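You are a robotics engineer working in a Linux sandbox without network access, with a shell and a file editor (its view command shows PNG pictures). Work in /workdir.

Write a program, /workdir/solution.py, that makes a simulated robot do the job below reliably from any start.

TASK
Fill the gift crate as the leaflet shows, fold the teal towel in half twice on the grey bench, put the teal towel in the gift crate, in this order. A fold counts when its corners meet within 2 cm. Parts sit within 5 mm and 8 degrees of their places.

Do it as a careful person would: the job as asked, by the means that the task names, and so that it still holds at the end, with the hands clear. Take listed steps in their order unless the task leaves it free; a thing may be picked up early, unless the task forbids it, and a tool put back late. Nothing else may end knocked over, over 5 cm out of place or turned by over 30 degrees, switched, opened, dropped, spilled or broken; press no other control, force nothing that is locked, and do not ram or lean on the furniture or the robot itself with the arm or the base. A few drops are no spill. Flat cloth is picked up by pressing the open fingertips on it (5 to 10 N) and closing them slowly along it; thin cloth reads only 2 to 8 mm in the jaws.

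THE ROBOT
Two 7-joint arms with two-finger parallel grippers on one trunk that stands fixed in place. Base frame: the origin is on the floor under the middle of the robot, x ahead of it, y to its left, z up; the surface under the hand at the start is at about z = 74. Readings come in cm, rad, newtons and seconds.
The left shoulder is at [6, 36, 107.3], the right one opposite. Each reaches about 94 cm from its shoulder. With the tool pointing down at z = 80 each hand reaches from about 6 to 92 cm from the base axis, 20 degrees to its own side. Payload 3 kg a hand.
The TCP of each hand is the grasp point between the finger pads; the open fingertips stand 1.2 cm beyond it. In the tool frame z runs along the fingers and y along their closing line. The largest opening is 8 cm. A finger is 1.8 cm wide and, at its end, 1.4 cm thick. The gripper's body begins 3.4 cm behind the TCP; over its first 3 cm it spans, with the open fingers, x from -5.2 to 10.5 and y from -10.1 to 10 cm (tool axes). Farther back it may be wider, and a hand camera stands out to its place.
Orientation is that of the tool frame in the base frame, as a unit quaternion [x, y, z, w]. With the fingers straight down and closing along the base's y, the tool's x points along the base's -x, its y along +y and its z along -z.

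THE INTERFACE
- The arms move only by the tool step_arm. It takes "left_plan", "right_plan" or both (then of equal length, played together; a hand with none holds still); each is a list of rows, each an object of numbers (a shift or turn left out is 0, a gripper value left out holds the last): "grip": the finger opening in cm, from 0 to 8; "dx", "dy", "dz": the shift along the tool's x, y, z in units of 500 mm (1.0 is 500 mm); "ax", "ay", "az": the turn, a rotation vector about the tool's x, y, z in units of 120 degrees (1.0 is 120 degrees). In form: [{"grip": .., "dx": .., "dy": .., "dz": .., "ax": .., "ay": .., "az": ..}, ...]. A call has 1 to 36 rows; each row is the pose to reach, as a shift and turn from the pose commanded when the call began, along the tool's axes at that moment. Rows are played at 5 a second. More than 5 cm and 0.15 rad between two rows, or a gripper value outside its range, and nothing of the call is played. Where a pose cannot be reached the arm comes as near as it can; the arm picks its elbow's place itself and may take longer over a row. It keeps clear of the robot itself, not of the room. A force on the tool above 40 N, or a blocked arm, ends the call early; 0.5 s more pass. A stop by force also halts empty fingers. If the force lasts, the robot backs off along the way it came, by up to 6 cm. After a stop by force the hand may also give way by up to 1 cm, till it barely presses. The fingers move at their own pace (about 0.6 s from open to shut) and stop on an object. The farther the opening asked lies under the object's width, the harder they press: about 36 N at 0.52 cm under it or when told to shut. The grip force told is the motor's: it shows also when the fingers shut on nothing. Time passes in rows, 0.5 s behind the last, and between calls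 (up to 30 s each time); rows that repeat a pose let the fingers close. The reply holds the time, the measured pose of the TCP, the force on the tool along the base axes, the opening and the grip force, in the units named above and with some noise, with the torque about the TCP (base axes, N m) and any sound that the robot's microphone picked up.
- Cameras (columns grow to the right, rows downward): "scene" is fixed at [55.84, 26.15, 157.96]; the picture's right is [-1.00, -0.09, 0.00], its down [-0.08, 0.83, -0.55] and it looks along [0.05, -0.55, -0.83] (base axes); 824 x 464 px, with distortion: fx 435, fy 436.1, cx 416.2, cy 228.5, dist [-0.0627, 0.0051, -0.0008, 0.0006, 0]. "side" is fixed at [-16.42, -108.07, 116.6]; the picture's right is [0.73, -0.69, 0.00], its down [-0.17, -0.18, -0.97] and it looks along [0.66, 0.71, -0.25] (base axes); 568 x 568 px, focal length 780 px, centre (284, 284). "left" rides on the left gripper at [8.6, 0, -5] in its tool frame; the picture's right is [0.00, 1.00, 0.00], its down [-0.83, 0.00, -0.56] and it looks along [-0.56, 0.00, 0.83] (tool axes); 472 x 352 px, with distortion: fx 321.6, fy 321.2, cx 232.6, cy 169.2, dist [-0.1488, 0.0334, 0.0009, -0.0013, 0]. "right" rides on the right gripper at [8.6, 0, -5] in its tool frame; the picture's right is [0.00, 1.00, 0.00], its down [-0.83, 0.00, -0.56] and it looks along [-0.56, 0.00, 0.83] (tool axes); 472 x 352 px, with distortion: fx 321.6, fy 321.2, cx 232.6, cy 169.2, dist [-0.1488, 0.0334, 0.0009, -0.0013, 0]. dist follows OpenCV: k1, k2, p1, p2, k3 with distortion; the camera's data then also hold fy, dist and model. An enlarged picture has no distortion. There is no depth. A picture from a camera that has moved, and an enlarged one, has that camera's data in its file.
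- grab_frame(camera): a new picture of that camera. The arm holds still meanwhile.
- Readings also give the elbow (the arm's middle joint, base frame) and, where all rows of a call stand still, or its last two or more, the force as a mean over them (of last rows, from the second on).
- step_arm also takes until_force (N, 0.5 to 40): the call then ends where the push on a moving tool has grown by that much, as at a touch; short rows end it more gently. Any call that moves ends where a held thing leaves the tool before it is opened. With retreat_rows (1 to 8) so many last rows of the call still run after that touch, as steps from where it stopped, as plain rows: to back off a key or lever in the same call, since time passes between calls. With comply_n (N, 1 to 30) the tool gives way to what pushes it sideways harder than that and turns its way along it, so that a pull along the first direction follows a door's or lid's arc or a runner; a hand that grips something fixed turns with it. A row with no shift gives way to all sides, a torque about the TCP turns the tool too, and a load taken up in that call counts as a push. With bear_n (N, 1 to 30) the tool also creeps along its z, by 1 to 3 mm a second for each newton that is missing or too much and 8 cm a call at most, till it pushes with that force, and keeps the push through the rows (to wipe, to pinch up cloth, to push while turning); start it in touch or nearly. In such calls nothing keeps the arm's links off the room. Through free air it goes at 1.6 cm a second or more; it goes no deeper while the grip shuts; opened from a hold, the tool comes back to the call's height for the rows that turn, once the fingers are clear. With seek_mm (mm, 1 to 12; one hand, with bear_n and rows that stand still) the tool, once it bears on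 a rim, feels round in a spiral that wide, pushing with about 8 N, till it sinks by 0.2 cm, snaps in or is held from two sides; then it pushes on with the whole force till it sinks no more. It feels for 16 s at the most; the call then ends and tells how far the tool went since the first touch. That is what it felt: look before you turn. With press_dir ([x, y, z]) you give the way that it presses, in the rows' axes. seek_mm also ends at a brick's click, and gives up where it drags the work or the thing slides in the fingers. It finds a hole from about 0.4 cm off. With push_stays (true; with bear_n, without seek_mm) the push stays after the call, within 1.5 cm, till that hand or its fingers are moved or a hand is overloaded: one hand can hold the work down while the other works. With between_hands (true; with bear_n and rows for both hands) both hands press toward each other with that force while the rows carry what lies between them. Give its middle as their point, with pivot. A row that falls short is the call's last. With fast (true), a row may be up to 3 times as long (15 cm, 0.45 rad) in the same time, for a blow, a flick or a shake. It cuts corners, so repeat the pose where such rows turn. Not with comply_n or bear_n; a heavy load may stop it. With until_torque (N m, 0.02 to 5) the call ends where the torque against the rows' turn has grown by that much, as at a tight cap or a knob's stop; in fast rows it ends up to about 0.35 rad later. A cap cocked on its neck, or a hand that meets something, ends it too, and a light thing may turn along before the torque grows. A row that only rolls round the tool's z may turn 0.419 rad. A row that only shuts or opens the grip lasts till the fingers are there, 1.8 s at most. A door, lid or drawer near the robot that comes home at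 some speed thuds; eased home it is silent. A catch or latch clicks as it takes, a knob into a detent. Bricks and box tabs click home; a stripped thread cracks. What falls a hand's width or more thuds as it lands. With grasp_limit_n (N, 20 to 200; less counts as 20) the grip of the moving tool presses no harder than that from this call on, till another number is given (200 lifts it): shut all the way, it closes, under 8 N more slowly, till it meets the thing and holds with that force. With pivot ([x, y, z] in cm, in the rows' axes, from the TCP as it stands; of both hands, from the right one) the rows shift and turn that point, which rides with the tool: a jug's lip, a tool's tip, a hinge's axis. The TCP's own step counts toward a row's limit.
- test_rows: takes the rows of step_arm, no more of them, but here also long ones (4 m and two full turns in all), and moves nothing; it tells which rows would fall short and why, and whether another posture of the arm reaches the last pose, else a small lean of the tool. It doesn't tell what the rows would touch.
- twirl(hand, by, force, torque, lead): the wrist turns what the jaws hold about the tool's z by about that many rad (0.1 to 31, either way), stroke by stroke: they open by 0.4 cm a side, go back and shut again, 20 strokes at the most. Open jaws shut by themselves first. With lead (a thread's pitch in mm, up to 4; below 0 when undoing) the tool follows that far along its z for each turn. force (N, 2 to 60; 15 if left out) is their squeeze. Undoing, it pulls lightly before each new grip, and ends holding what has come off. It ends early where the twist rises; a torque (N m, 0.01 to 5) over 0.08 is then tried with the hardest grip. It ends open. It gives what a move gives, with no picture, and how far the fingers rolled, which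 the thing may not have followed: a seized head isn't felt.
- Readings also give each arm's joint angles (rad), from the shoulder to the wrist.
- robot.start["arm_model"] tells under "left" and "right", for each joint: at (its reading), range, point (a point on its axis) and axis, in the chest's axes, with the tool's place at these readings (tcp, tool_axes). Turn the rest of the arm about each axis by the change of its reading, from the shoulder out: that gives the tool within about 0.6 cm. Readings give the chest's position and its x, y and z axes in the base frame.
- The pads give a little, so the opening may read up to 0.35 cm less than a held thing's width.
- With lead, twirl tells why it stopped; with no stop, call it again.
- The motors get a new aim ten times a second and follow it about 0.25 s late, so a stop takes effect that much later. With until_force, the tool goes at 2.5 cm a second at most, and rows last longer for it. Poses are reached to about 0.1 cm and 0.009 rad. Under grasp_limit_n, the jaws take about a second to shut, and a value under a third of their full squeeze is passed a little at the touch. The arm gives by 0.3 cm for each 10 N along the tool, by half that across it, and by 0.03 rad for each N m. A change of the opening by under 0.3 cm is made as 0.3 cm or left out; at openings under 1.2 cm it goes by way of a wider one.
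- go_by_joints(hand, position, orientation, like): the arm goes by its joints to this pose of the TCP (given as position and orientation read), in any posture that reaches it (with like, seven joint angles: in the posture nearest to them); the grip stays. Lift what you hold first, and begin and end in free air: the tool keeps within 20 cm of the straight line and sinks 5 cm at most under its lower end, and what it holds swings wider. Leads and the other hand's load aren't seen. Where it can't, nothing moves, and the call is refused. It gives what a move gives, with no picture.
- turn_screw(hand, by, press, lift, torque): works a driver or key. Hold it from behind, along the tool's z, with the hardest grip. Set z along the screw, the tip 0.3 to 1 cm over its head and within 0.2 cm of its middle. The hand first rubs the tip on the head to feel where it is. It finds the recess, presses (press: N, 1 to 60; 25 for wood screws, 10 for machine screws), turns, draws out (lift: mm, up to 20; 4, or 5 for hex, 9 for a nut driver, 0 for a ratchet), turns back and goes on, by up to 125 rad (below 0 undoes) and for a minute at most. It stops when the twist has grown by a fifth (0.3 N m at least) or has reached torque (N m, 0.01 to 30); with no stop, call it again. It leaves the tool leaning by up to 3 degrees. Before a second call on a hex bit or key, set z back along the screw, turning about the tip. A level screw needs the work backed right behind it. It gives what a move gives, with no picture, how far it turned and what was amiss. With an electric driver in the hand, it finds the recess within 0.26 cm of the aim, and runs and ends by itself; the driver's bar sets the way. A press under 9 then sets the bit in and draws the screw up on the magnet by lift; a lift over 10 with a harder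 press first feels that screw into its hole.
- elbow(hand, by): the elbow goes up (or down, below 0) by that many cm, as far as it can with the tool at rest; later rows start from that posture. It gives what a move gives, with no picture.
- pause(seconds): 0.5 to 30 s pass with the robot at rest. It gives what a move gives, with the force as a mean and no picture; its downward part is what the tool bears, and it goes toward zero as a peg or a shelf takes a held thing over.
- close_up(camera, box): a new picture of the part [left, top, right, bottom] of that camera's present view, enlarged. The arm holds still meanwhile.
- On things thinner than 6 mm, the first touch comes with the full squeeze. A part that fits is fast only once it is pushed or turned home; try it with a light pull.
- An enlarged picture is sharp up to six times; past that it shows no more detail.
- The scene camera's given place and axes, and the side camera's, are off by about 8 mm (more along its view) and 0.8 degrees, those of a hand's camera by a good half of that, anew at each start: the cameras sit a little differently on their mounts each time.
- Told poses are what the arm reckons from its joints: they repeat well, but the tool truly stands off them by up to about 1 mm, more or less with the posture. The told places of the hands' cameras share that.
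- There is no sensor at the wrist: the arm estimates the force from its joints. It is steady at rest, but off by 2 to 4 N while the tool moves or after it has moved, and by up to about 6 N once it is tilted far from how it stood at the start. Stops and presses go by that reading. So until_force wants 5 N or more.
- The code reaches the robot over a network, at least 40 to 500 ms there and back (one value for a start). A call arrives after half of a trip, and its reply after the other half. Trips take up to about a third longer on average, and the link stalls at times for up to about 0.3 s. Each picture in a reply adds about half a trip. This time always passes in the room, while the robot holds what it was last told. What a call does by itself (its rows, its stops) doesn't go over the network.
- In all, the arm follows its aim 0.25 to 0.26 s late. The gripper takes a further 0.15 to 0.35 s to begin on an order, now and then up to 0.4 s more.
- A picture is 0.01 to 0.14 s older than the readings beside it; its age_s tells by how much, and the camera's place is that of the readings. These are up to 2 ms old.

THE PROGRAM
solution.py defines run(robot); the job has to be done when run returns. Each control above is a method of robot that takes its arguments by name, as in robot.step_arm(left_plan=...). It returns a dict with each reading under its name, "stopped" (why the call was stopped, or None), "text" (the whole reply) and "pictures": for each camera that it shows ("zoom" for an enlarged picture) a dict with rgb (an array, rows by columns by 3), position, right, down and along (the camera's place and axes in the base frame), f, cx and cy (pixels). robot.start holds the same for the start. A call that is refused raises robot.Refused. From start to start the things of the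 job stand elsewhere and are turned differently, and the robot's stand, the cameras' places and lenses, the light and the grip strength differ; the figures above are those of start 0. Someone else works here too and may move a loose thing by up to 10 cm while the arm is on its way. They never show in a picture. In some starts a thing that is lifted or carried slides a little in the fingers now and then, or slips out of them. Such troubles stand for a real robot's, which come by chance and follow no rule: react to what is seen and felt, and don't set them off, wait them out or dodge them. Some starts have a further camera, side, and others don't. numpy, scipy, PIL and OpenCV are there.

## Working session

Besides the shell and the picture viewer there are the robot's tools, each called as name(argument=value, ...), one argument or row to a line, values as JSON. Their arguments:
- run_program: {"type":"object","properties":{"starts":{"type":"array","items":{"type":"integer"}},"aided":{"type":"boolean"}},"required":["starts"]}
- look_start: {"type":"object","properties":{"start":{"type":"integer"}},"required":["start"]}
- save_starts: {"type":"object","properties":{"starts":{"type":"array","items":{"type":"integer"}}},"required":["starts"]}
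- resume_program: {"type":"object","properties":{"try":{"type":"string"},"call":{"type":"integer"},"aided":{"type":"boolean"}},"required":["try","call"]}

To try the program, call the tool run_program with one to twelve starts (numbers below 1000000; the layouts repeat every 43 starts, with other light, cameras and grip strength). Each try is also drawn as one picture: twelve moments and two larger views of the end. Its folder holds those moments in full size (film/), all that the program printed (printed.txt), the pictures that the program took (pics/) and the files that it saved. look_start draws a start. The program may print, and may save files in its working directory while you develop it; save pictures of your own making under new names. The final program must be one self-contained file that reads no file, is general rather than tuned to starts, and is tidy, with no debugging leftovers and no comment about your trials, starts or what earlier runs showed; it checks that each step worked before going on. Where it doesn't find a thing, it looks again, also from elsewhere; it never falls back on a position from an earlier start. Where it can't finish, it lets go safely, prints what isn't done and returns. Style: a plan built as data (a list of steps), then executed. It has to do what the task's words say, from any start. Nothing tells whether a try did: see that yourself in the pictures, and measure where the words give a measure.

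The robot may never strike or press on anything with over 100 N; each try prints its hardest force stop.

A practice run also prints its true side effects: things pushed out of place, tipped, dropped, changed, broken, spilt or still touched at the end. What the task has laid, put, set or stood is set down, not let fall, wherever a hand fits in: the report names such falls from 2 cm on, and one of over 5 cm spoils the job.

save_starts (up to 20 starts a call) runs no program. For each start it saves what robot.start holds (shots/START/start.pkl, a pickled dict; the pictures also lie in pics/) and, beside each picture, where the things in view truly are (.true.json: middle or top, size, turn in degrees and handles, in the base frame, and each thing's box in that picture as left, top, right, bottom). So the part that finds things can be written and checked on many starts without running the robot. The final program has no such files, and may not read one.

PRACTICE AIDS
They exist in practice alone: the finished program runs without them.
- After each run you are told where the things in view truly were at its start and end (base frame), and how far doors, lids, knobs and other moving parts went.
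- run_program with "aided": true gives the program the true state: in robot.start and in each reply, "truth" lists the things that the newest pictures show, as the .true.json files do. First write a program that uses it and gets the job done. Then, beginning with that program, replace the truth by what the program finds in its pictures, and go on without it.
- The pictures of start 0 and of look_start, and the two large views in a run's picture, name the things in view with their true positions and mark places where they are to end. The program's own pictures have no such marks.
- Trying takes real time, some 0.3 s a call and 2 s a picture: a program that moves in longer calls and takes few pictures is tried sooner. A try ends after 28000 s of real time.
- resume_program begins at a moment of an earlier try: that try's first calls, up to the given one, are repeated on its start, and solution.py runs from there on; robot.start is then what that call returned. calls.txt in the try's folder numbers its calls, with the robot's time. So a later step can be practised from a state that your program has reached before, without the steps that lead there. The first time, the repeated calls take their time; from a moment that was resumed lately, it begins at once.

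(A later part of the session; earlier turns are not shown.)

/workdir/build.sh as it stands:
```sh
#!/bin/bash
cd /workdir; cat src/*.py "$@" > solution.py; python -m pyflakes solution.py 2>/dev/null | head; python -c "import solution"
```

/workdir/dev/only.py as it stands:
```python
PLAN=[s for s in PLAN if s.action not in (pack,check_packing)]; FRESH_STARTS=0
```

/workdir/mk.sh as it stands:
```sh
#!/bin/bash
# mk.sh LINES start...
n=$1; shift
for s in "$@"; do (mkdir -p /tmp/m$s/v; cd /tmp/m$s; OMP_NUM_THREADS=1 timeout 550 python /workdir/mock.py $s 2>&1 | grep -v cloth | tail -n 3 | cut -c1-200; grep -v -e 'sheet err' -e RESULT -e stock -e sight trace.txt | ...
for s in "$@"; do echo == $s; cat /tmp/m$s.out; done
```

```bash
cd /workdir; cat src/e_pack.py; cat res.py
```

```text
# ---------------------------------------------------------------- planning grasps

Grip = namedtuple("Grip", "width holds costs")                  # holds: tool poses in the part's frame
Station = namedtuple("Station", "frames costs extra_opening")   # poses that the part may have
Move = namedtuple("Move", "cost width hold start goal direct", defaults=[None] * 5)
PICK_PLAY, RELEASE_PLAY = 1.2, 0.7          # how much wider than the part the fingers open
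DROPS = (0.0, 0.4, 0.8, 1.15)               # where the fingers do not fit, the pocket guides the last bit
MOST_LEAN = 62.0


class Relief:
    """The heights of the things on the bench, widened by several margins."""

    CELL, SPAN, MARGINS = 0.15, 51.0, (1, 3, 6, 40)

    def __init__(self, world, but, aside=-12):
        bodies, centre = [*world.bodies(but), world.leaflet()], apply(world.bench(), (0, aside, 0))
        self.corner = centre[:2] - self.SPAN
        steps = np.arange(0, 2 * self.SPAN, self.CELL)
        grid = np.stack(np.meshgrid(steps, steps, [BENCH_Z], indexing="ij"), -1).reshape(-1, 3) + (*self.corner, 0)
        eye = np.append(centre[:2], 1e5)
        rays = unit(grid - eye)
        heights = (eye[2] + cast(bodies, eye, rays)[0] * rays[:, 2]).reshape(len(steps), -1).astype(np.float32)
        kernels = [cv2.getStructuringElement(cv2.MORPH_ELLIPSE, (2 * m + 1, 2 * m + 1)) for m in self.MARGINS]
        self.maps = np.array([cv2.dilate(heights, kernel) for kernel in kernels])

    def gaps(self, points, margin):
        """How high the points are above the map with this number."""
        cells = np.clip((points[..., :2] - self.corner) / self.CELL + 0.5, 0, self.maps.shape[1] - 1).astype(np.int32)
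        return points[..., 2] - self.maps[margin][cells[..., 0], cells[..., 1]]

    def crowding(self, tools, opening):
        """The cost of how near the hand comes to things at the tool poses."""
        skin = hand_skin(opening)
        points, finger = apply_each(tools, skin), skin[:, 2] > -3.39
        near = self.gaps(points, 1)
        blocked = np.minimum(self.gaps(points[:, finger], 0).min(1), near[:, ~finger].min(1)) < -0.02
        return np.where(blocked, np.inf, 1.0 * (near.min(1) < 0.25) + 0.4 * (self.gaps(points, 2).min(1) < 0.55))


def faces_of(part):
    """The pairs of faces that the pads can press: frame (closing along y), width, half sizes, cost."""
    (thick, wide, _), tall = part.half, part.height / 2
    if len(part.solids) > 1:
        return [(pose(UP * 3.3), 3.2, 0.25, 3.1, 0.0), (pose(UP * 8.0), 2.2, 0.25, 0.8, 0.3)]
    middle = pose(UP * tall)
    if part.round:
        faces, end = [(middle, 2 * wide, 0.25, tall, 0.0)], (0.8 * wide, 0.8 * wide)
    else:
        faces, end = [(middle, 2 * wide, thick, tall, 0.25 * (thick > 0.5)),
                      (middle @ pose(axes=about("z", 90)), 2 * thick, wide, tall, 1.0 * (thick < 0.5))], (thick, wide)
    if part.height < 7:
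        faces += [(middle @ pose(axes=about("x", way)), part.height, *end, 0.0) for way in (-90, 90)]
    return faces


@lru_cache(None)
def grips_of(name):
    """All ways to have the part between the pads; deep holds with much contact are cheap."""
    pad = np.array(list(product(np.linspace(-0.9, 0.9, 13), [0], np.linspace(-0.8, TIP, 14))))
    grips = []
    for frame, width, across, along, cost in faces_of(Body(name, PARTS[name].solids)):
        sideways = [u * side for u in (0.35, 0.7, 1.05, 1.35, 2.0) for side in (-1, 1) if u < across + 1.25]
        holds, costs = [], []
        for pitch, u in product(range(-180, 180, 9), [0.0, *sideways]):
            ring = np.array([pose((u, 0, v), tool_axes(0, pitch)) for v in np.arange(along + 0.3, -along - 0.4, -0.3)])
            x, _, z = np.moveaxis(apply_each(ring, pad), -1, 0)
            touch = (np.abs(x) <= across) & (np.abs(z) <= along)
            depth = np.minimum(along - np.where(touch, z, 9).min(1), along + np.where(touch, z, -9).max(1))
            contact = touch.mean(1) / min(1, across / 0.9)
            firm = (contact > 0.08) & (depth > min(0.9, along))
            if PARTS[name].solids[0].round:
                beside = np.abs(z) <= along
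                firm &= (np.where(beside, x, 9).min(1) < -0.5) & (np.where(beside, x, -9).max(1) > 0.5)
            total = cost + 0.5 * np.maximum(3 - depth, 0) ** 2 + 0.15 * np.maximum(4.3 - depth, 0) + 0.4 * abs(u)
            holds.append(frame @ ring[firm])
            costs.append((total + 3 * np.maximum(0.6 - contact, 0))[firm])
        grips.append(Grip(width, np.vstack(holds), np.concatenate(costs)))
    return grips


def posture_costs(world, relief, tools):
    """The cost of leaning, twisting and stretching the arm for the tool poses."""
    hand, costs = world.packer, np.full(tools.shape[:-2], np.inf)
    usable = (-tools[..., 2, 2] > np.cos(np.radians(MOST_LEAN))) & (np.abs(tools[..., 2, 1]) < 0.4)
    tools = tools[usable]
    lean = np.degrees(np.arccos(np.clip(-tools[:, 2, 2], -1, 1)))
    spare = np.minimum(spare_reach(hand, tools), spare_reach(hand, pose(UP * 9) @ tools))
    cost = (lean / 55) ** 2 + lean / 120 + (twist(hand, tools) / 150) ** 2 + np.maximum(2 - spare, 0) / 3
    cost += 5 * np.abs(tools[:, 2, 1])
    for miss in world.misses:
        off = np.abs(tools - miss)
        cost += 2.0 * (off[:, :3, :3].max((1, 2)) < 0.25) * (off[:, :3, 3].max(1) < 2.5)
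    costs[usable] = np.where((spare > 0.6) & (relief.gaps(wrist(hand, tools), 3) > 7.5), cost, np.inf)
    return costs


def cheapest_move(world, relief, part, grips, stations):
    """The hold that serves all the stations best, with the part's pose at the first and the last."""
    best, shape = Move(np.inf), part.at(np.eye(4))
    sway = max(length(station.frames[0, :2, 2]) for station in stations)
    for grip in grips:
        level = np.all([np.abs(grip.holds[:, :3, 1] @ s.frames[:, 2, :3].T).min(1) < 0.4 for s in stations], axis=0)
        holds = grip.holds[level]
        prices = grip.costs[level] + 0.4 * sway * np.abs(holds[:, 2, 3] - part.height / 2)
        tables = [posture_costs(world, relief, s.frames @ holds[:, None]) + s.costs for s in stations]
        bounds = prices + sum(table.min(1) for table in tables)
        skin = hand_skin(grip.width + 0.55)
        skin = skin[(np.abs(skin[:, 1]) < 5) & (skin[:, 2] > -11)]
        order = np.argsort(bounds)
        for batch in np.array_split(order, len(order) // 16 + 1):
            batch = batch[bounds[batch] < best.cost - 0.02]
            if not len(batch):
                break
            fits = shape.distance(apply_each(holds[batch], skin)).min(1) > 0.25
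            totals, choices = np.where(fits | (len(stations) == 1 == len(holds)), prices[batch], np.inf), []
            for station, table in zip(stations, tables):
                costs = table[batch]
                row, column = np.nonzero(costs + totals[:, None] < best.cost)
                opening = min(8.0, grip.width + station.extra_opening)
                costs[row, column] += relief.crowding(station.frames[column] @ holds[batch][row], opening)
                totals = totals + costs.min(1)
                choices.append(station.frames[costs.argmin(1)])
            k = totals.argmin()
            if totals[k] < best.cost:
                best = Move(totals[k], grip.width, holds[batch][k], choices[0][k], choices[-1][k])
    return best


def like_poses(part, frame):
    """The poses in which the part looks the same."""
    if part.round and 1 < tilt_of(frame) < 179:
        level = unit(np.cross(UP, frame[:3, 2]))
        frame = pose(frame[:3, 3], np.column_stack([np.cross(level, frame[:3, 2]), level, frame[:3, 2]]))
    return [frame @ pose(axes=about("z", turn)) for turn in range(0, 360, 15 if part.round else 180)]


def resting_places(world, relief, part):
    """Free spots near the part where it can be set down and taken anew: standing, and lying."""
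    bench = world.bench()
    spots = [apply(bench, (x, y, 0)) for x, y in product((-9, -3, 3), (-42, -36, -30, -24, -18, 18))]
    spots = [spot for spot in spots if relief.gaps(spot, 3) > -0.1]
    spots = sorted(spots, key=lambda spot: length(spot - part.middle) + 30 * (apply(invert(bench), spot)[1] > 0))[:2]
    bay = apply(world.crate.pose, (*BAY.mean(0), CRATE_FLOOR))
    upright = [(standing(spot, spot[2], yaw_of(world.crate.pose) + turn), 1.5)
               for spot, turn in product([*spots, bay], range(0, 360, 30)) if relief.gaps(spot, 3) > -0.1]
    lying = []
    for spot, turn, side in product(spots, (-60, -40, -20, 20, 40, 60), range(4)):
        axes = about("z", azimuth(world.packer, spot) + turn) @ about("y", 90) @ about("z", 90 * side)
        if part.half[0] > 0.5 or side % 2 == 0:
            lying.append((pose(spot + UP * part.half[side % 2], axes) @ pose(-UP * part.height / 2), 9 + abs(abs(turn) - 40) / 20))
    return [Station(np.array([frame for frame, _ in places]),
                    np.array([cost + length(frame[:3, 3] - part.middle) / 40 for frame, cost in places]), PICK_PLAY)
            for places in (upright, lying) if places]


def plan_move(world, relief, part, held=None, may_seat=True):
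    """The part's next move: straight into its place, or to a spot where it can be taken better.

    If it is held already, held is its grip.
    """
    grips = [held] if held else grips_of(part.name)
    here = [] if held else [Station(np.array(like_poses(part, part.pose)), 0.0, PICK_PLAY)]
    seats = like_poses(part, world.seat(part))
    there = Station(np.array([shifted(seat, UP * drop) for drop in DROPS for seat in seats]),
                    1.5 * np.repeat(DROPS, len(seats)), RELEASE_PLAY)
    move = cheapest_move(world, relief, part, grips * may_seat, [*here, there])._replace(direct=True)
    if move.cost > 3:
        last_move = min(cheapest_move(world, relief, part, grips_of(part.name), [there]).cost, 20)
        for spots in resting_places(world, relief, part):
            spots = spots._replace(costs=spots.costs + last_move)
            if move.cost > spots.costs.min() + 0.3:
                detour = cheapest_move(world, relief, part, grips, [*here, spots])._replace(direct=False)
                move = min(move, detour, key=lambda option: option.cost)
    return move


def low_route(world, relief, part, hold, goal):
    """Tool poses that take the held part to above the goal, as low as the things on the way allow."""
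    hand, start = world.packer, world.arms.pose(world.packer)
    load = apply(invert(hold), skin_of(part.name)[0])
    count = max(2, row_count(hand, start, goal, 1.5, ROW_TURN))
    straight = np.array([start, *between(hand, start, goal, count)])
    way = np.append((goal - start)[:2, 3], 0)
    routes = []
    for bulge in (0, -0.2, 0.2, -0.4, 0.4):
        tools = straight.copy()
        tools[:, :3, 3] += np.outer(np.sin(np.linspace(0, np.pi, count + 1)), np.cross(UP, way)) * bulge
        tools[:, 2, 3] += np.maximum(1.8 - relief.gaps(apply_each(tools, load), 2).min(1),
                                     1.0 - relief.gaps(apply_each(tools, hand_skin(8.0)), 2).min(1))
        z = np.maximum.reduce([np.pad(tools[:, 2, 3], 1, "edge")[k:k + count + 1] for k in range(3)])
        tools[:, 2, 3] = np.minimum(np.maximum.accumulate(z), np.maximum.accumulate(z[::-1])[::-1])
        short = np.maximum(0.5 - spare_reach(hand, tools).min(), 0)
        routes.append((tools[:, 2, 3].mean() + 4 * abs(bulge) + 50 * short, tools))
    tools = min(routes, key=lambda route: route[0])[1]
    return [*tools[:-1:2], tools[-1]]


# ---------------------------------------------------------------- filling the crate

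LOOK_HEIGHT = 8.0                           # above the grasp, where the part is in mid picture
POCKET_DEPTH = 2.2


def likeliest(world, part, view, frames):
    """The pose, among many, whose colours the picture bears out best."""
    frames = np.array(frames)
    return frames[Evidence(view, part, world.bodies(part)).score(frames[:, :3, :3], frames[:, :3, 3])[0].argmax()]


def best_fit(world, part, view, starts, weights, pivot=None):
    """Aligns the part from several poses, of which the first is favoured; returns the share and the pose."""
    fits = []
    for start in starts:
        trial = part.at(start)
        share = align(trial, [view], world.bodies(part), weights, (1.0, 0.5, 0.3, 0.2), pivot=pivot)
        fits.append((share - 0.06 * bool(fits), trial.pose))
    return max(fits, key=lambda fit: fit[0])


def pick_up(world, part, move):
    """Takes the part; returns its hold, or None."""
    arms, hand = world.arms, world.packer
    opening, part.pose = min(8.0, move.width + PICK_PLAY), move.start
    tools = [part.pose @ move.hold, move.goal @ move.hold]
    if not arms.travel(hand, shifted(tools[0], UP * LOOK_HEIGHT), opening):
        world.misses.append(tools[0])
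        return None
    just_found, world.just_found = world.just_found is part, None
    if not world.confirm(part, [world.look(hand)]) and not just_found:
        world.locate(part)
        return None
    tools[0] = part.pose @ move.hold
    way = [tools[0], shifted(tools[0], UP * 6), shifted(tools[1], UP * 6), tools[1]]
    for tool, frames in zip(tools, (way[:1], way)):
        if not arms.can_reach({hand: frames}):
            world.misses.append(tool)
            return None
    back = unit(UP - tools[0][2, 1] * tools[0][:3, 1])
    if not arms.move(hand, shifted(tools[0], back * 5)):
        arms.move(hand, tools[0], shift=1.0, until_force=10)
    if length((arms.pose(hand) - tools[0])[:3, 3]) < 0.5:
        arms.grip(hand, 0)
        if abs(arms.width(hand) - move.width) < 0.5:
            return invert(part.pose) @ pose(arms.pose(hand)[:3, 3], tools[0][:3, :3])
    world.misses.append(tools[0])
    let_go(world, opening)
    world.locate(part)
    return None


def let_go(world, opening):
    arms, hand = world.arms, world.packer
    tool = arms.pose(hand)
    back = unit(UP - tool[2, 1] * tool[:3, 1])
    arms.grip(hand, min(8.0, opening))
    arms.move(hand, shifted(tool, back * 3), shifted(tool, back * 3 + UP * 6), shift=2.0)


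def measure_hold(world, part, hold, view):
    """The hold after the part may have slid or tipped in the fingers."""
    tool = world.arms.pose(world.packer)
    expected, axes = tool @ invert(hold), np.kron(np.eye(2), tool[:3, :3])

    def tipped(pitch, roll, slide):
        return tool @ pose(axes=about("y", pitch) @ about("x", roll)) @ invert(tool) @ shifted(expected, -UP * slide)

    def weights(*spread):
        return axes @ np.diag(np.array(spread) ** -2.0) @ axes.T

    share, frame = best_fit(world, part, view, [expected], weights(0.2, 0.05, 0.4, 0.01, 0.02, 0.005), tool[:3, 3])
    guess = likeliest(world, part, view, [tipped(*change) for change in product(
        range(-24, 25, 6), range(-15, 16, 5), np.arange(0, 3.3, 0.4))])
    starts = [guess] + [tipped(pitch, roll, 0.6) for pitch, roll in ((0, 0), (-12, 0), (12, 0), (0, -9), (0, 9))]
    loose = best_fit(world, part, view, starts, weights(0.3, 0.15, 0.6, 0.08, 0.08, 0.01), tool[:3, 3])
    if loose[0] > max(share + 0.04, 0.5):
        share, frame = loose
    part.pose = frame if share > 0.4 else expected
    return invert(part.pose) @ tool


def bring(world, relief, part, move, hold):
    """Carries the part to its goal and lowers it there. Returns the move as made, or None if the part is lost."""
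    arms, hand, tries = world.arms, world.packer, 0

    def landing():
        goal = move.goal
        if move.direct:
            goal = min(like_poses(part, world.seat(part)), key=lambda seat: length((seat - move.goal)[:3, 0]))
        return goal @ hold

    def held():
        part.pose = arms.pose(hand) @ invert(hold)
        return arms.width(hand) > min(move.width - 1.3, 1.5)

    for _ in range(6):
        route = low_route(world, relief, part, hold, landing())
        route.append(at_height(landing(), max(route[-1][2, 3], landing()[2, 3] + 2.3 + POCKET_DEPTH * move.direct)))
        rise = min(route[0][2, 3], arms.pose(hand)[2, 3] + 4)
        stopped = arms.move(hand, at_height(arms.pose(hand), rise), shift=1.5) or arms.move(hand, *route, shift=3.2)
        if not held():
            return None
        view, planned = world.look(hand), move.hold
        hold = measure_hold(world, part, hold, view)
        replan = np.abs(hold - planned)[:3, :3].max() > 0.1 or length((hold - planned)[:3, 3]) > 1.0 or tries == 2
        if move.direct and not stopped and not world.follow_crate([view]) and not tries:
            world.relocate_crate(hand)
            relief, replan, tries = Relief(world, part), True, 1
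        if replan:
            grip = Grip(round(arms.width(hand) + 0.1, 1), hold[None], np.zeros(1))
            change = plan_move(world, relief, part, grip, tries < 2)
            move, tries = (move._replace(hold=hold) if change.hold is None else change), tries + (tries == 2)
        if replan or stopped:
            continue
        drop = (move.goal[2, 3] - world.seat(part)[2, 3]) * move.direct
        arms.move(hand, at_height(landing(), arms.pose(hand)[2, 3]))
        arms.move(hand, shifted(landing(), UP * (drop if drop > 0.1 else -1.0)), shift=0.5, until_force=8)
        if held() and move.direct and 1.45 < arms.pose(hand)[2, 3] - landing()[2, 3] < 2.6:
            arms.call("step_arm", **{hand + "_plan": [{}] * 3}, bear_n=10, seek_mm=4,
                      press_dir=(-arms.pose(hand)[2, :3]).tolist())
        if not held():
            return None
        if not move.direct or arms.pose(hand)[2, 3] - landing()[2, 3] < 1.45:
            return move
        tries += 1
    arms.move(hand, shifted(arms.pose(hand), -UP * 8), shift=0.5, until_force=8)
    return None


def came_to_rest(world, part, move):
    """Looks whether the part that was just let go stays where it was put."""
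    view = world.look(world.packer)
    part.pose = world.seat(part) if move.direct else move.goal
    if move.direct:
        higher = likeliest(world, part, view, [shifted(part.pose, UP * z) for z in np.arange(0, 3, 0.2)])
        _, frame = best_fit(world, part, view, [part.pose, higher], freedom(part.pose, 0.1, 0.4, turn=0.05))
        if frame[2, 3] > part.pose[2, 3] + 0.6:
            return False
    if not world.confirm(part, [view]):
        return False
    world.note(part)
    return move.direct == (part.name in world.packed)


def pack(world, name):
    """Moves the part until it is seen in its place."""
    part, world.misses = world.parts[name], []
    for _ in range(12):
        if name in world.packed:
            return
        relief = Relief(world, part)
        move = plan_move(world, relief, part)
        if move.hold is None:
            raise Failed(f"the {name} cannot be taken where it lies")
        hold = pick_up(world, part, move)
        if hold is not None:
            made = bring(world, relief, part, move, hold)
            let_go(world, move.width + (PICK_PLAY if made and not made.direct else RELEASE_PLAY))
            if not made or not came_to_rest(world, part, made):
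                world.locate(part)
    raise Failed(f"the {name} does not go into its place")


def check_packing(world):
    """Looks at the filled crate from three sides and puts right what does not sit in its place."""
    for _ in range(3):
        views = world.look_around(world.packer, apply(world.crate.pose, (10, 0, 4)), 30, (-65, 0, 65), -10)
        if not world.follow_crate(views):
            world.relocate_crate(world.packer)
            continue
        for part in world.parts.values():
            seen = part.at(part.pose)
            if world.settle(seen, views) < 0.35 or not world.is_seated(seen):
                world.locate(part)
        if len(world.packed) == len(PARTS):
            return
        for name in PARTS:
            pack(world, name)
    raise Failed("the parts do not all sit in their places")


"""res.py RUN: fold accuracy table"""
import sys,glob,re
for d in sorted(glob.glob('runs/%s*'%sys.argv[1]),key=lambda d:(d[:8],int(d.split('start')[1]))):
    T=[l.split(' ',1)[1] for l in open(d+'/trace.txt') if '|' in l[:5]]
    N=lambda l:[float(x) for x in re.findall(r'-?\d+\.?\d*',l)]
    f=lambda v:' '.join('%.1f'%x for x in v)
    out=[d.split('start')[1]+':']; last=''; lifts=0
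    for l in T:
        if l.startswith('TURN'): out.append('T'+l.split()[1])
        if l.startswith('stretch'): lifts+=1
        if l.startswith('pinch'): last='/'.join(re.findall(r"', (\d\.\d+)",l))
        if l.startswith('land') and '-l' in sys.argv: v=N(l); out.append('land '+f(v[0:8:2])+' > '+f(v[8:16:2]))
        if 'RESULT fold1' in l: v=N(l)[1:]; out.append('n%d w%s F1 %s z%s'%(lifts,last,f(v[:4]),f([v[5]-74,v[7]-74])))
        if 'RESULT fold2' in l or 'RESULT crate' in l: v=N(l.split('max')[1]); out.append('w%s %s h%.1f %s z%.1f'%(last,'F2' if 'fold2' in l else 'CR',v[1],f(v[2:8]),v[11]-v[8]))
        if l.startswith('see L2') or l.startswith('see L4'): v=N(l); out.append('(%s)'%f(v[2:4]))
    print(' | '.join(out))
```

```bash
cd /workdir; cp -r src bak/src7; ./build.sh dev/hook.py dev/towel.py dev/only.py; ./mk.sh 14 29 21
```

```text
== 29
Stopped: the towel does not lie neatly in 4 layers. Not done: check the towel in the crate
calls 167 pics 33 39s
see L1 area 191 [13.87 22.82] gap 7.9 
site [23. 34.] -0 front [25.82  5.5 ] -0.0 [True, True]
see L1 area 193 [13.85 22.84] gap 7.8 
chose -9.3 (-1, -1, 1.0) [('l', -1, 6, 12, 179), ('r', 1, 24, 6, 179)] 
pinch [('left', 0.5, 76.97, 0, 0, -98), ('right', 0.5, 77.15, 6, 18, 40)]
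stretch 15.3 24.8
see L1 area 642 [22.02 29.7 ] gap 0.4 
chose -19.7 (-1, 1, 6.0) [('l', 1, 12, 18, 179), ('r', -1, 24, 0, 179)] 
pinch [('left', 0.5, 76.97, 0, 0, -108), ('right', 0.5, 77.13, 0, 12, 36)]
stretch 24.9 24.8
see L1 area 868 [29.67 29.68] gap 0.4 
chose 4.5 far 1 [('l', -1, 24, 0, 0), ('r', 1, 12, 12, 0)] drag 8
see L1 area 868 [29.68 29.68] gap 0.3 
chose 4.5 far 1 [('l', -1, 24, 0, 0), ('r', 1, 12, 12, 0)] drag 8
== 21
Stopped: the towel does not lie neatly in 4 layers. Not done: check the towel in the crate
calls 164 pics 33 27s
see L1 area 192 [13.9  22.87] gap 7.7 
site [28.49 39.49] -30 front [36.72 -5.67] 1.5 [True, True]
see L1 area 192 [13.85 22.94] gap 7.9 
chose -12.5 (-1, 1, 1.0) [('l', 1, 18, 6, 151), ('r', -1, 24, 12, 151)] 
pinch [('left', 0.5, 76.97, 0, 0, -46), ('right', 0.5, 77.06, 0, 6, 83)]
stretch 18.8 24.9
see L1 area 643 [22.01 29.67] gap 0.4 
chose -21.0 (-1, 1, 6.0) [('l', 1, 24, 6, 151), ('r', -1, 24, 6, 151)] 
pinch [('left', 0.5, 76.97, 0, 0, -124), ('right', 0.5, 77.13, 0, 12, 15)]
stretch 24.8 25.2
see L1 area 868 [29.68 29.7 ] gap 0.3 
chose 3.4 far -28 [('l', -1, 24, 0, -27), ('r', 1, 24, 18, -27)] drag 8
see L1 area 868 [29.66 29.7 ] gap 0.4 
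chose 3.5 far -28 [('l', -1, 24, 0, -27), ('r', 1, 18, 18, -27)] drag 8
```

```bash
cd /workdir; ./build.sh dev/hook.py dev/towel.py; ./mk.sh 2 0 17
```

```text
== 0
soap car c2.6 w2.2 tcp [ 0.   0.  -0.6] tw-80 l0 tw70 l0 direct dz0.4 3.7s
   release soap carton [-0.02 -0.02  0.43] tilt 0.0 t 174
calls 288 pics 63 68s
gift card c0.2 w6.0 [ 0.35  0.   -3.  ] tw6 l0 tw-12 l0 direct dz0.0
  hold changed [ 0.22  0.01 -0.35] 0 deg tilt 0
== 17
soap car c2.7 w2.2 tcp [ 0.   0.  -0.6] tw-87 l0 tw75 l0 direct dz0.4 3.7s
   release soap carton [-0.02 -0.01  0.42] tilt 0.0 t 176
calls 275 pics 64 76s
gift card c3.2 w6.0 [0. 0. 0.] tw2 l27 tw-8 l27 direct dz0.0
  STOP ['bring'] force ([91.35593038280462, -18.234663836317694, 85.8003894091596], 0, [-0.0, 0.0, 0.0])
```

run_program(
  starts=[29,21,8,17,5,0,11,23,36,18],
  aided=true,
)

```text
start 29: the program ran to its end; ended at 1684 s after 808 calls; force stops 0; side effects: none; picture: runs/054_start29/film.png
truly, at the start (base frame, cm): gift crate middle [44.3, 5.5, 76.5], turned -90.0 degrees; small shampoo bottle middle [47.9, -17.7, 78.8], turned -90.0 degrees; small body wash bottle middle [60.7, -21.9, 78.4], turned -25.0 degrees; small lotion bottle middle [47.9, -11.3, 78.8], turned -90.0 degrees; hand cream jar middle [31.2, -11.8, 76.6], turned -90.0 degrees; guest soap carton middle [42.2, -14.5, 77.5], turned -90.0 degrees; lip balm middle [29.0, -23.3, 77.3], turned 68.0 degrees; scent roller middle [37.0, -10.3, 78.4], turned -90.0 degrees; nail brush carton middle [37.0, -17.0, 77.0], turned -90.0 degrees; gift card middle [58.9, -14.5, 78.9], turned -90.0 degrees; teal towel middle [51.7, 40.7, 76.3], its own corners [[44.7, 37.9, 76.4], [49.4, 45.0, 74.3], [44.3, 42.6, 74.3], [61.0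, 31.8, 74.3]], 23% lying open; grey bench top [63.5, -8.5, 74.0], turned -90.0 degrees; gift crate top [37.8, 5.5, 74.6], turned -90.0 degrees; toiletries holder middle [44.0, -14.5, 75.7], turned -90.0 degrees; gift set leaflet middle [79.3, -9.6, 87.3], turned -94.0 degrees
truly, at the end (base frame, cm): gift crate middle [40.7, 6.0, 76.5], turned -89.0 degrees; small shampoo bottle middle [53.1, 14.4, 79.4], turned -8.0 degrees; small body wash bottle middle [53.2, 9.5, 79.4], turned 82.0 degrees; small lotion bottle middle [53.3, 4.5, 79.4], turned -152.0 degrees; hand cream jar middle [53.4, -1.1, 77.2], turned -98.0 degrees; guest soap carton middle [47.1, 13.1, 78.1], turned -89.0 degrees; lip balm middle [47.2, 7.9, 78.3], turned 64.0 degrees; scent roller middle [47.3, 4.3, 79.0], turned -62.0 degrees; nail brush carton middle [47.3, -0.9, 77.6], turned -89.0 degrees; gift card middle [57.3, 6.3, 81.3], turned -89.0 degrees; teal towel middle [33.8, 7.0, 75.8], its own corners [[28.7, 14.5, 76.0], [29.5, 12.7, 77.7], [24.2, 11.5, 76.6], [26.5, 14.1, 75.7]], 30% lying open; grey bench top [63.5, -8.5, 74.0], turned -90.0 degrees; gift crate top [34.2, 5.9, 74.6], turned -89.0 degrees; yellow t-shirt middle [45.8, -80.6, 77.2], its own corners (two of the hem, then the upper outer ends) [[37.9, -81.0, 74.1], [45.1, -80.2, 74.1], [50.8, -90.4, 74.1], [40.4, -72.9, 74.1]], the middle of its top edge [54.2, -82.8, 74.5], 20% lying open
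Stopped: the towel does not come flat. Not done: spread the towel; fold the towel in half; fold it in half again; put the towel in the crate; check the towel in the crate

start 21: the program ran to its end; ended at 1289 s after 619 calls; force stops 0; side effects: none; picture: runs/054_start21/film.png
truly, at the start (base frame, cm): gift crate middle [55.2, -5.2, 76.5], turned -87.0 degrees; small shampoo bottle middle [57.9, -27.7, 78.8], turned -90.0 degrees; small body wash bottle middle [63.6, -24.5, 78.8], turned -90.0 degrees; small lotion bottle middle [57.9, -21.3, 78.8], turned -90.0 degrees; hand cream jar middle [41.2, -21.8, 76.6], turned -90.0 degrees; guest soap carton middle [52.2, -24.5, 77.5], turned -90.0 degrees; lip balm middle [41.2, -28.5, 77.7], turned -90.0 degrees; scent roller middle [47.0, -20.3, 78.4], turned -90.0 degrees; nail brush carton middle [47.0, -27.0, 77.0], turned -90.0 degrees; gift card middle [68.9, -24.5, 78.9], turned -90.0 degrees; teal towel middle [51.1, 26.4, 76.1], its own corners [[48.2, 15.6, 74.4], [48.9, 29.4, 74.2], [44.3, 30.4, 74.9], [60.8, 16.9, 74.3]], 25% lying open; grey bench top [73.5, -18.5, 74.0], turned -90.0 degrees; gift crate top [48.7, -5.5, 74.6], turned -87.0 degrees; toiletries holder middle [54.0, -24.5, 75.7], turned -90.0 degrees; gift set leaflet middle [87.4, -6.6, 87.3], turned -85.0 degrees
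truly, at the end (base frame, cm): gift crate middle [55.1, -5.2, 76.5], turned -87.0 degrees; small shampoo bottle middle [67.3, 3.5, 79.4], turned -10.0 degrees; small body wash bottle middle [67.5, -1.5, 79.4], turned -159.0 degrees; small lotion bottle middle [67.7, -6.2, 79.4], turned -28.0 degrees; hand cream jar middle [67.9, -11.9, 77.2], turned -122.0 degrees; guest soap carton middle [61.3, 2.1, 78.1], turned -87.0 degrees; lip balm middle [61.5, -3.2, 78.3], turned -90.0 degrees; scent roller middle [61.6, -6.8, 79.0], turned -46.0 degrees; nail brush carton middle [61.9, -12.0, 77.6], turned -87.0 degrees; gift card middle [71.9, -4.4, 81.3], turned -87.0 degrees; teal towel middle [49.3, -3.8, 75.9], its own corners [[55.9, 2.9, 76.3], [56.9, 1.8, 76.9], [57.9, 1.7, 74.9], [57.6, 2.2, 75.5]], 26% lying open; grey bench top [73.5, -18.5, 74.0], turned -90.0 degrees; gift crate top [48.6, -5.5, 74.6], turned -87.0 degrees

start 8: the program ran to its end; ended at 768 s after 369 calls; force stops 0; side effects: none; picture: runs/054_start8/film.png
truly, at the start (base frame, cm): gift crate middle [73.6, -18.8, 76.5], turned -92.0 degrees; small shampoo bottle middle [77.9, -42.7, 78.8], turned -90.0 degrees; small body wash bottle middle [83.6, -39.5, 78.8], turned -90.0 degrees; small lotion bottle middle [77.9, -36.3, 78.8], turned -90.0 degrees; hand cream jar middle [61.2, -36.8, 76.6], turned -90.0 degrees; guest soap carton middle [72.2, -39.5, 77.5], turned -90.0 degrees; lip balm middle [59.3, -48.2, 77.3], turned 131.0 degrees; scent roller middle [67.0, -35.3, 78.4], turned -90.0 degrees; nail brush carton middle [67.0, -42.0, 77.0], turned -90.0 degrees; gift card middle [88.9, -39.5, 78.9], turned -90.0 degrees; teal towel middle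 [72.9, 10.3, 76.2], its own corners [[68.0, 4.9, 76.0], [70.1, 13.2, 74.2], [64.9, 10.4, 74.3], [85.8, 5.0, 74.3]], 23% lying open; grey bench top [93.5, -33.5, 74.0], turned -90.0 degrees; gift crate top [67.1, -18.6, 74.6], turned -92.0 degrees; toiletries holder middle [74.1, -39.5, 75.7], turned -90.0 degrees
truly, at the end (base frame, cm): gift crate middle [73.5, -19.0, 76.5], turned -92.0 degrees; small shampoo bottle middle [86.3, -11.4, 79.4], turned -49.0 degrees; small body wash bottle middle [86.1, -16.2, 79.4], turned -44.0 degrees; small lotion bottle middle [86.0, -21.1, 79.4], turned -19.0 degrees; hand cream jar middle [85.8, -26.9, 77.2], turned -72.0 degrees; guest soap carton middle [80.3, -12.3, 78.1], turned 88.0 degrees; lip balm middle [80.1, -17.6, 78.3], turned 159.0 degrees; scent roller middle [79.9, -21.1, 79.0], turned -27.0 degrees; nail brush carton middle [79.8, -26.4, 77.6], turned -92.0 degrees; gift card middle [90.1, -19.6, 81.3], turned -92.0 degrees; teal towel middle [66.3, -17.9, 75.9], its own corners [[58.9, -11.0, 75.4], [59.7, -11.8, 74.9], [58.9, -12.1, 77.2], [58.3, -11.7, 76.1]], 26% lying open; grey bench top [93.5, -33.5, 74.0], turned -90.0 degrees; gift crate top [67.0, -18.8, 74.6], turned -92.0 degrees

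start 17: the program ran to its end; ended at 697 s after 374 calls; force stops 0; side effects: none; picture: runs/054_start17/film.png
truly, at the start (base frame, cm): gift crate middle [74.8, -19.1, 76.5], turned -87.0 degrees; small shampoo bottle middle [77.9, -42.7, 78.8], turned -90.0 degrees; small body wash bottle middle [83.6, -39.5, 78.8], turned -90.0 degrees; small lotion bottle middle [77.9, -36.3, 78.8], turned -90.0 degrees; hand cream jar middle [61.2, -36.8, 76.6], turned -90.0 degrees; guest soap carton middle [72.2, -39.5, 77.5], turned -90.0 degrees; lip balm middle [65.3, -47.8, 77.3], turned 84.0 degrees; scent roller middle [67.0, -35.3, 78.4], turned -90.0 degrees; nail brush carton middle [60.0, -48.1, 76.6], turned -160.0 degrees; gift card middle [88.9, -39.5, 78.9], turned -90.0 degrees; teal towel middle [75.3, 7.7, 76.2], its own corners [[68.3, 5.7, 76.4], [74.4, 11.9, 74.2], [67.7, 9.9, 74.3], [85.5, -2.9, 74.3]], 24% lying open; gift crate top [68.4, -19.5, 74.6], turned -87.0 degrees; toiletries holder middle [74.1, -39.5, 75.7], turned -90.0 degrees
truly, at the end (base frame, cm): gift crate middle [75.0, -18.9, 76.5], turned -87.0 degrees; small shampoo bottle middle [86.9, -10.1, 79.4], turned -115.0 degrees; small body wash bottle middle [87.3, -15.1, 79.4], turned -23.0 degrees; small lotion bottle middle [87.5, -19.9, 79.4], turned -64.0 degrees; hand cream jar middle [87.8, -25.7, 77.2], turned -107.0 degrees; guest soap carton middle [81.1, -11.6, 78.1], turned 93.0 degrees; lip balm middle [81.3, -16.8, 78.3], turned 107.0 degrees; scent roller middle [81.5, -20.4, 79.0], turned -21.0 degrees; nail brush carton middle [81.9, -25.7, 77.6], turned -86.0 degrees; gift card middle [91.7, -18.0, 81.3], turned -87.0 degrees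; teal towel middle [67.7, -18.3, 75.9], its own corners [[60.4, -12.7, 76.1], [61.0, -13.6, 77.3], [59.5, -11.6, 74.9], [59.7, -11.4, 75.4]], 26% lying open; grey bench top [93.5, -33.5, 74.0], turned -90.0 degrees; gift crate top [68.5, -19.3, 74.6], turned -87.0 degrees

start 5: the program ran to its end; ended at 584 s after 340 calls; force stops 0; side effects: none; picture: runs/054_start5/film.png
truly, at the start (base frame, cm): gift crate middle [70.1, -20.6, 76.5], turned -91.0 degrees; small shampoo bottle middle [72.8, -43.4, 78.8], turned -91.0 degrees; small body wash bottle middle [78.5, -40.2, 78.8], turned -91.0 degrees; small lotion bottle middle [72.9, -37.0, 78.8], turned -91.0 degrees; hand cream jar middle [56.2, -37.3, 76.6], turned -91.0 degrees; guest soap carton middle [67.1, -40.1, 77.5], turned -91.0 degrees; lip balm middle [56.1, -44.0, 77.7], turned -91.0 degrees; scent roller middle [62.0, -35.8, 78.4], turned -91.0 degrees; nail brush carton middle [61.9, -42.5, 77.0], turned -91.0 degrees; gift card middle [83.8, -40.3, 78.9], turned -91.0 degrees; teal towel middle [67.3, 7.5, 76.1], its own corners [[61.4, 3.4, 76.0], [64.8, 10.5, 74.2], [59.9, 9.2, 74.5], [79.4, -0.2, 74.4]], 23% lying open; grey bench top [88.5, -33.5, 74.0], turned -90.0 degrees; gift crate top [63.6, -20.5, 74.6], turned -91.0 degrees
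truly, at the end (base frame, cm): gift crate middle [70.2, -20.6, 76.5], turned -91.0 degrees; small shampoo bottle middle [82.7, -12.7, 79.4], turned -124.0 degrees; small body wash bottle middle [82.8, -17.6, 79.4], turned -147.0 degrees; small lotion bottle middle [82.7, -22.4, 79.4], turned -24.0 degrees; hand cream jar middle [82.6, -28.1, 77.2], turned -59.0 degrees; guest soap carton middle [76.8, -13.7, 78.1], turned 90.0 degrees; lip balm middle [76.7, -18.9, 78.3], turned -77.0 degrees; scent roller middle [76.7, -22.6, 79.0], turned -35.0 degrees; nail brush carton middle [76.6, -27.7, 77.6], turned -91.0 degrees; gift card middle [87.0, -20.8, 81.3], turned -91.0 degrees; teal towel middle [62.9, -18.6, 75.9], its own corners [[55.0, -11.7, 75.4], [55.1, -12.1, 74.9], [55.2, -14.9, 77.0], [54.6, -13.2, 76.4]], 27% lying open; grey bench top [88.5, -33.5, 74.0], turned -90.0 degrees; gift crate top [63.7, -20.5, 74.6], turned -91.0 degrees

start 0: the program ran to its end; ended at 634 s after 330 calls; force stops 0; side effects: none; picture: runs/054_start0/film.png
truly, at the start (base frame, cm): gift crate middle [63.9, -24.0, 76.5], turned -94.0 degrees; small shampoo bottle middle [67.9, -47.7, 78.8], turned -90.0 degrees; small body wash bottle middle [73.6, -44.5, 78.8], turned -90.0 degrees; small lotion bottle middle [67.9, -41.3, 78.8], turned -90.0 degrees; hand cream jar middle [51.2, -41.8, 76.6], turned -90.0 degrees; guest soap carton middle [62.2, -44.5, 77.5], turned -90.0 degrees; lip balm middle [56.9, -46.6, 77.7], turned -167.0 degrees; scent roller middle [57.0, -40.3, 78.4], turned -90.0 degrees; nail brush carton middle [58.1, -53.3, 76.6], turned 151.0 degrees; gift card middle [78.9, -44.5, 78.9], turned -90.0 degrees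; teal towel middle [64.5, 0.4, 76.1], its own corners [[57.9, -1.8, 77.0], [63.5, 4.5, 74.2], [56.6, 4.3, 74.3], [73.5, -10.3, 74.3]], 25% lying open; grey bench top [83.5, -38.5, 74.0], turned -90.0 degrees; gift crate top [57.4, -23.5, 74.6], turned -94.0 degrees; toiletries holder middle [64.1, -44.5, 75.7], turned -90.0 degrees
truly, at the end (base frame, cm): gift crate middle [63.9, -24.0, 76.5], turned -94.0 degrees; small shampoo bottle middle [76.9, -16.9, 79.4], turned 9.0 degrees; small body wash bottle middle [76.6, -21.7, 79.4], turned -141.0 degrees; small lotion bottle middle [76.2, -26.6, 79.4], turned -35.0 degrees; hand cream jar middle [75.8, -32.3, 77.2], turned -66.0 degrees; guest soap carton middle [70.9, -17.6, 78.1], turned 86.0 degrees; lip balm middle [70.5, -22.8, 78.3], turned 153.0 degrees; scent roller middle [70.2, -26.3, 79.0], turned -25.0 degrees; nail brush carton middle [69.8, -31.6, 77.6], turned -94.0 degrees; gift card middle [80.6, -25.2, 81.3], turned -94.0 degrees; teal towel middle [59.3, -22.7, 75.9], its own corners [[67.6, -18.6, 75.9], [67.8, -17.9, 75.5], [67.6, -19.1, 76.9], [67.6, -17.7, 76.3]], 25% lying open; grey bench top [83.5, -38.5, 74.0], turned -90.0 degrees; gift crate top [57.4, -23.5, 74.6], turned -94.0 degrees; toiletries holder middle [64.0, -44.5, 75.7], turned -90.0 degrees

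start 11: the program ran to its end; ended at 394 s after 285 calls; force stops 0; side effects: none; picture: runs/054_start11/film.png
truly, at the start (base frame, cm): gift crate middle [60.1, -19.5, 76.5], turned -90.0 degrees; small shampoo bottle middle [62.9, -42.7, 78.8], turned -90.0 degrees; small body wash bottle middle [68.6, -39.5, 78.8], turned -90.0 degrees; small lotion bottle middle [62.9, -36.3, 78.8], turned -90.0 degrees; hand cream jar middle [40.1, -37.6, 76.2], turned -62.0 degrees; guest soap carton middle [57.2, -39.5, 77.5], turned -90.0 degrees; lip balm middle [52.0, -41.2, 77.7], turned 98.0 degrees; scent roller middle [52.0, -35.3, 78.4], turned -90.0 degrees; nail brush carton middle [46.3, -47.9, 76.6], turned -13.0 degrees; gift card middle [73.9, -39.5, 78.9], turned -90.0 degrees; teal towel middle [59.9, 5.2, 76.1], its own corners [[54.9, -0.2, 75.9], [56.9, 8.3, 74.2], [52.3, 4.7, 74.3], [72.3, -1.6, 74.4]], 24% lying open; grey bench top [78.5, -33.5, 74.0], turned -90.0 degrees; gift crate top [53.6, -19.5, 74.6], turned -90.0 degrees; toiletries holder middle [59.1, -39.5, 75.7], turned -90.0 degrees
truly, at the end (base frame, cm): gift crate middle [61.5, -9.9, 76.5], turned -84.0 degrees; small shampoo bottle middle [62.9, -42.7, 78.8], turned -90.0 degrees; small body wash bottle middle [68.6, -39.5, 78.8], turned -90.0 degrees; small lotion bottle middle [65.2, -28.0, 75.6], turned -42.0 degrees; hand cream jar middle [74.7, -16.0, 77.2], turned -44.0 degrees; guest soap carton middle [57.2, -39.5, 77.5], turned -90.0 degrees; lip balm middle [51.9, -41.2, 77.7], turned 98.0 degrees; scent roller middle [52.0, -35.3, 78.4], turned -90.0 degrees; nail brush carton middle [46.3, -47.9, 76.6], turned -13.0 degrees; gift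 card middle [78.0, -8.2, 81.3], turned -84.0 degrees; teal towel middle [59.4, 7.9, 76.1], its own corners [[54.2, 2.4, 75.5], [56.2, 10.3, 74.2], [51.9, 6.5, 74.3], [72.4, 3.3, 75.1]], 22% lying open; grey bench top [78.5, -33.5, 74.0], turned -90.0 degrees; gift crate top [55.0, -10.5, 74.6], turned -84.0 degrees; toiletries holder middle [59.1, -39.5, 75.7], turned -90.0 degrees
Stopped: the lotion bottle does not go into its place. Not done: put the lotion bottle in its place; put the body wash bottle in its place; put the shampoo bottle in its place; put the nail brush carton in its place; put the lip balm in its place; put the scent roller in its place; put the soap carton in its place; check the filled crate; choose a place for folding; spread the towel; fold the towel in half; fold it in half again; put the towel in the crate; check the towel in the crate

start 23: the program ran to its end; ended at 686 s after 363 calls; force stops 0; side effects: none; picture: runs/054_start23/film.png
truly, at the start (base frame, cm): gift crate middle [53.2, -18.8, 76.5], turned 94.0 degrees; small shampoo bottle middle [52.9, -42.7, 78.8], turned -90.0 degrees; small body wash bottle middle [58.6, -39.5, 78.8], turned -90.0 degrees; small lotion bottle middle [52.9, -36.3, 78.8], turned -90.0 degrees; hand cream jar middle [36.2, -36.8, 76.6], turned -90.0 degrees; guest soap carton middle [47.2, -39.5, 77.5], turned -90.0 degrees; lip balm middle [43.5, -47.5, 77.3], turned -144.0 degrees; scent roller middle [42.0, -35.3, 78.4], turned -90.0 degrees; nail brush carton middle [42.0, -42.0, 77.0], turned -90.0 degrees; gift card middle [63.9, -39.5, 78.9], turned -90.0 degrees; teal towel middle [53.3, 12.2, 76.2], its own corners [[46.5, 9.5, 77.3], [52.4, 16.5,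 74.2], [45.9, 14.2, 74.3], [61.2, 1.1, 74.3]], 24% lying open; grey bench top [68.5, -33.5, 74.0], turned -90.0 degrees; gift crate top [59.7, -18.3, 74.6], turned 94.0 degrees; toiletries holder middle [49.1, -39.5, 75.7], turned -90.0 degrees; gift set leaflet middle [83.9, -27.5, 87.3], turned -89.0 degrees
truly, at the end (base frame, cm): gift crate middle [52.8, -18.3, 76.5], turned 93.0 degrees; small shampoo bottle middle [40.8, -26.9, 79.4], turned 4.0 degrees; small body wash bottle middle [40.5, -22.1, 79.4], turned -144.0 degrees; small lotion bottle middle [40.2, -17.1, 79.4], turned -12.0 degrees; hand cream jar middle [40.0, -11.4, 77.2], turned -58.0 degrees; guest soap carton middle [46.7, -25.6, 78.1], turned 93.0 degrees; lip balm middle [46.4, -20.2, 78.3], turned -111.0 degrees; scent roller middle [46.2, -16.7, 79.0], turned -16.0 degrees; nail brush carton middle [46.0, -11.5, 77.6], turned 93.0 degrees; gift card middle [36.3, -19.0, 81.3], turned -87.0 degrees; teal towel middle [60.4, -17.2, 75.9], its own corners [[68.1, -11.2, 74.9], [66.6, -10.4, 74.9], [69.0, -12.8, 75.6], [68.9, -11.3, 75.1]], 27% lying open; grey bench top [68.5, -33.5, 74.0], turned -90.0 degrees; gift crate top [59.3, -18.0, 74.6], turned 93.0 degrees; toiletries holder middle [49.1, -39.4, 75.7], turned -90.0 degrees

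start 36: the program ran to its end; ended at 678 s after 326 calls; force stops 0; side effects: none; picture: runs/054_start36/film.png
truly, at the start (base frame, cm): gift crate middle [60.7, -24.1, 76.5], turned -86.0 degrees; small shampoo bottle middle [62.9, -47.7, 78.8], turned -90.0 degrees; small body wash bottle middle [68.6, -44.5, 78.8], turned -90.0 degrees; small lotion bottle middle [62.9, -41.3, 78.8], turned -90.0 degrees; hand cream jar middle [46.2, -41.8, 76.6], turned -90.0 degrees; guest soap carton middle [57.2, -44.5, 77.5], turned -90.0 degrees; lip balm middle [41.2, -48.5, 77.3], turned 83.0 degrees; scent roller middle [52.0, -40.3, 78.4], turned -90.0 degrees; nail brush carton middle [47.6, -51.7, 76.6], turned 173.0 degrees; gift card middle [73.9, -44.5, 78.9], turned -90.0 degrees; teal towel middle [64.5, 3.7, 76.3], its own corners [[58.9, -5.4, 75.2], [62.1, 7.9, 74.3], [57.6, 5.1, 74.3], [75.2, -4.9, 74.3]], 24% lying open; grey bench top [78.5, -38.5, 74.0], turned -90.0 degrees; gift crate top [54.2, -24.5, 74.6], turned -86.0 degrees; toiletries holder middle [59.0, -44.5, 75.7], turned -90.0 degrees
truly, at the end (base frame, cm): gift crate middle [60.7, -24.1, 76.5], turned -86.0 degrees; small shampoo bottle middle [72.6, -15.1, 79.4], turned 20.0 degrees; small body wash bottle middle [73.0, -20.0, 79.4], turned -135.0 degrees; small lotion bottle middle [73.4, -24.9, 79.4], turned -68.0 degrees; hand cream jar middle [73.7, -30.6, 77.2], turned -43.0 degrees; guest soap carton middle [66.7, -16.7, 78.1], turned 94.0 degrees; lip balm middle [67.0, -22.0, 78.3], turned 129.0 degrees; scent roller middle [67.4, -25.5, 79.0], turned -21.0 degrees; nail brush carton middle [67.7, -30.8, 77.6], turned -85.0 degrees; gift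 card middle [77.2, -22.8, 81.3], turned -86.0 degrees; teal towel middle [55.1, -23.7, 75.9], its own corners [[62.8, -17.1, 76.3], [62.5, -18.1, 77.2], [63.2, -18.0, 74.9], [62.7, -17.3, 75.5]], 25% lying open; grey bench top [78.5, -38.5, 74.0], turned -90.0 degrees; gift crate top [54.2, -24.6, 74.6], turned -86.0 degrees; toiletries holder middle [59.0, -44.5, 75.7], turned -90.0 degrees

start 18: the program ran to its end; ended at 640 s after 325 calls; force stops 0; side effects: none; picture: runs/054_start18/film.png
truly, at the start (base frame, cm): gift crate middle [59.4, -19.9, 76.5], turned -88.0 degrees; small shampoo bottle middle [62.9, -42.7, 78.8], turned -90.0 degrees; small body wash bottle middle [68.6, -39.5, 78.8], turned -90.0 degrees; small lotion bottle middle [75.9, -47.5, 78.4], turned -56.0 degrees; hand cream jar middle [46.2, -36.8, 76.6], turned -90.0 degrees; guest soap carton middle [57.2, -39.5, 77.5], turned -90.0 degrees; lip balm middle [44.0, -51.4, 77.3], turned 8.0 degrees; scent roller middle [52.0, -35.3, 78.4], turned -90.0 degrees; nail brush carton middle [52.0, -42.0, 77.0], turned -90.0 degrees; gift card middle [73.9, -39.5, 78.9], turned -90.0 degrees; teal towel middle [62.4, 16.8, 76.4], its own corners [[56.5, 12.6, 75.8], [60.6, 19.8, 74.3], [55.7, 22.8, 76.8], [74.5, 9.1, 74.5]], 23% lying open; grey bench top [78.5, -33.5, 74.0], turned -90.0 degrees; gift crate top [52.9, -20.2, 74.6], turned -88.0 degrees; toiletries holder middle [59.1, -39.5, 75.7], turned -90.0 degrees
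truly, at the end (base frame, cm): gift crate middle [59.3, -20.0, 76.5], turned -88.0 degrees; small shampoo bottle middle [71.5, -11.4, 79.4], turned 13.0 degrees; small body wash bottle middle [71.7, -16.3, 79.4], turned -140.0 degrees; small lotion bottle middle [71.8, -21.3, 79.4], turned -67.0 degrees; hand cream jar middle [72.1, -26.9, 77.2], turned -43.0 degrees; guest soap carton middle [65.5, -12.8, 78.1], turned 92.0 degrees; lip balm middle [65.7, -18.0, 78.3], turned 51.0 degrees; scent roller middle [65.8, -21.6, 79.0], turned -30.0 degrees; nail brush carton middle [66.0, -26.8, 77.6], turned -88.0 degrees; gift card middle [75.8, -19.3, 81.3], turned -88.0 degrees; teal towel middle [54.0, -19.1, 75.9], its own corners [[62.0, -13.0, 75.5], [61.6, -13.4, 74.9], [61.1, -13.2, 77.1], [62.0, -12.9, 76.2]], 26% lying open; grey bench top [78.5, -33.5, 74.0], turned -90.0 degrees; gift crate top [52.8, -20.2, 74.6], turned -88.0 degrees; toiletries holder middle [59.1, -39.5, 75.7], turned -90.0 degrees
```

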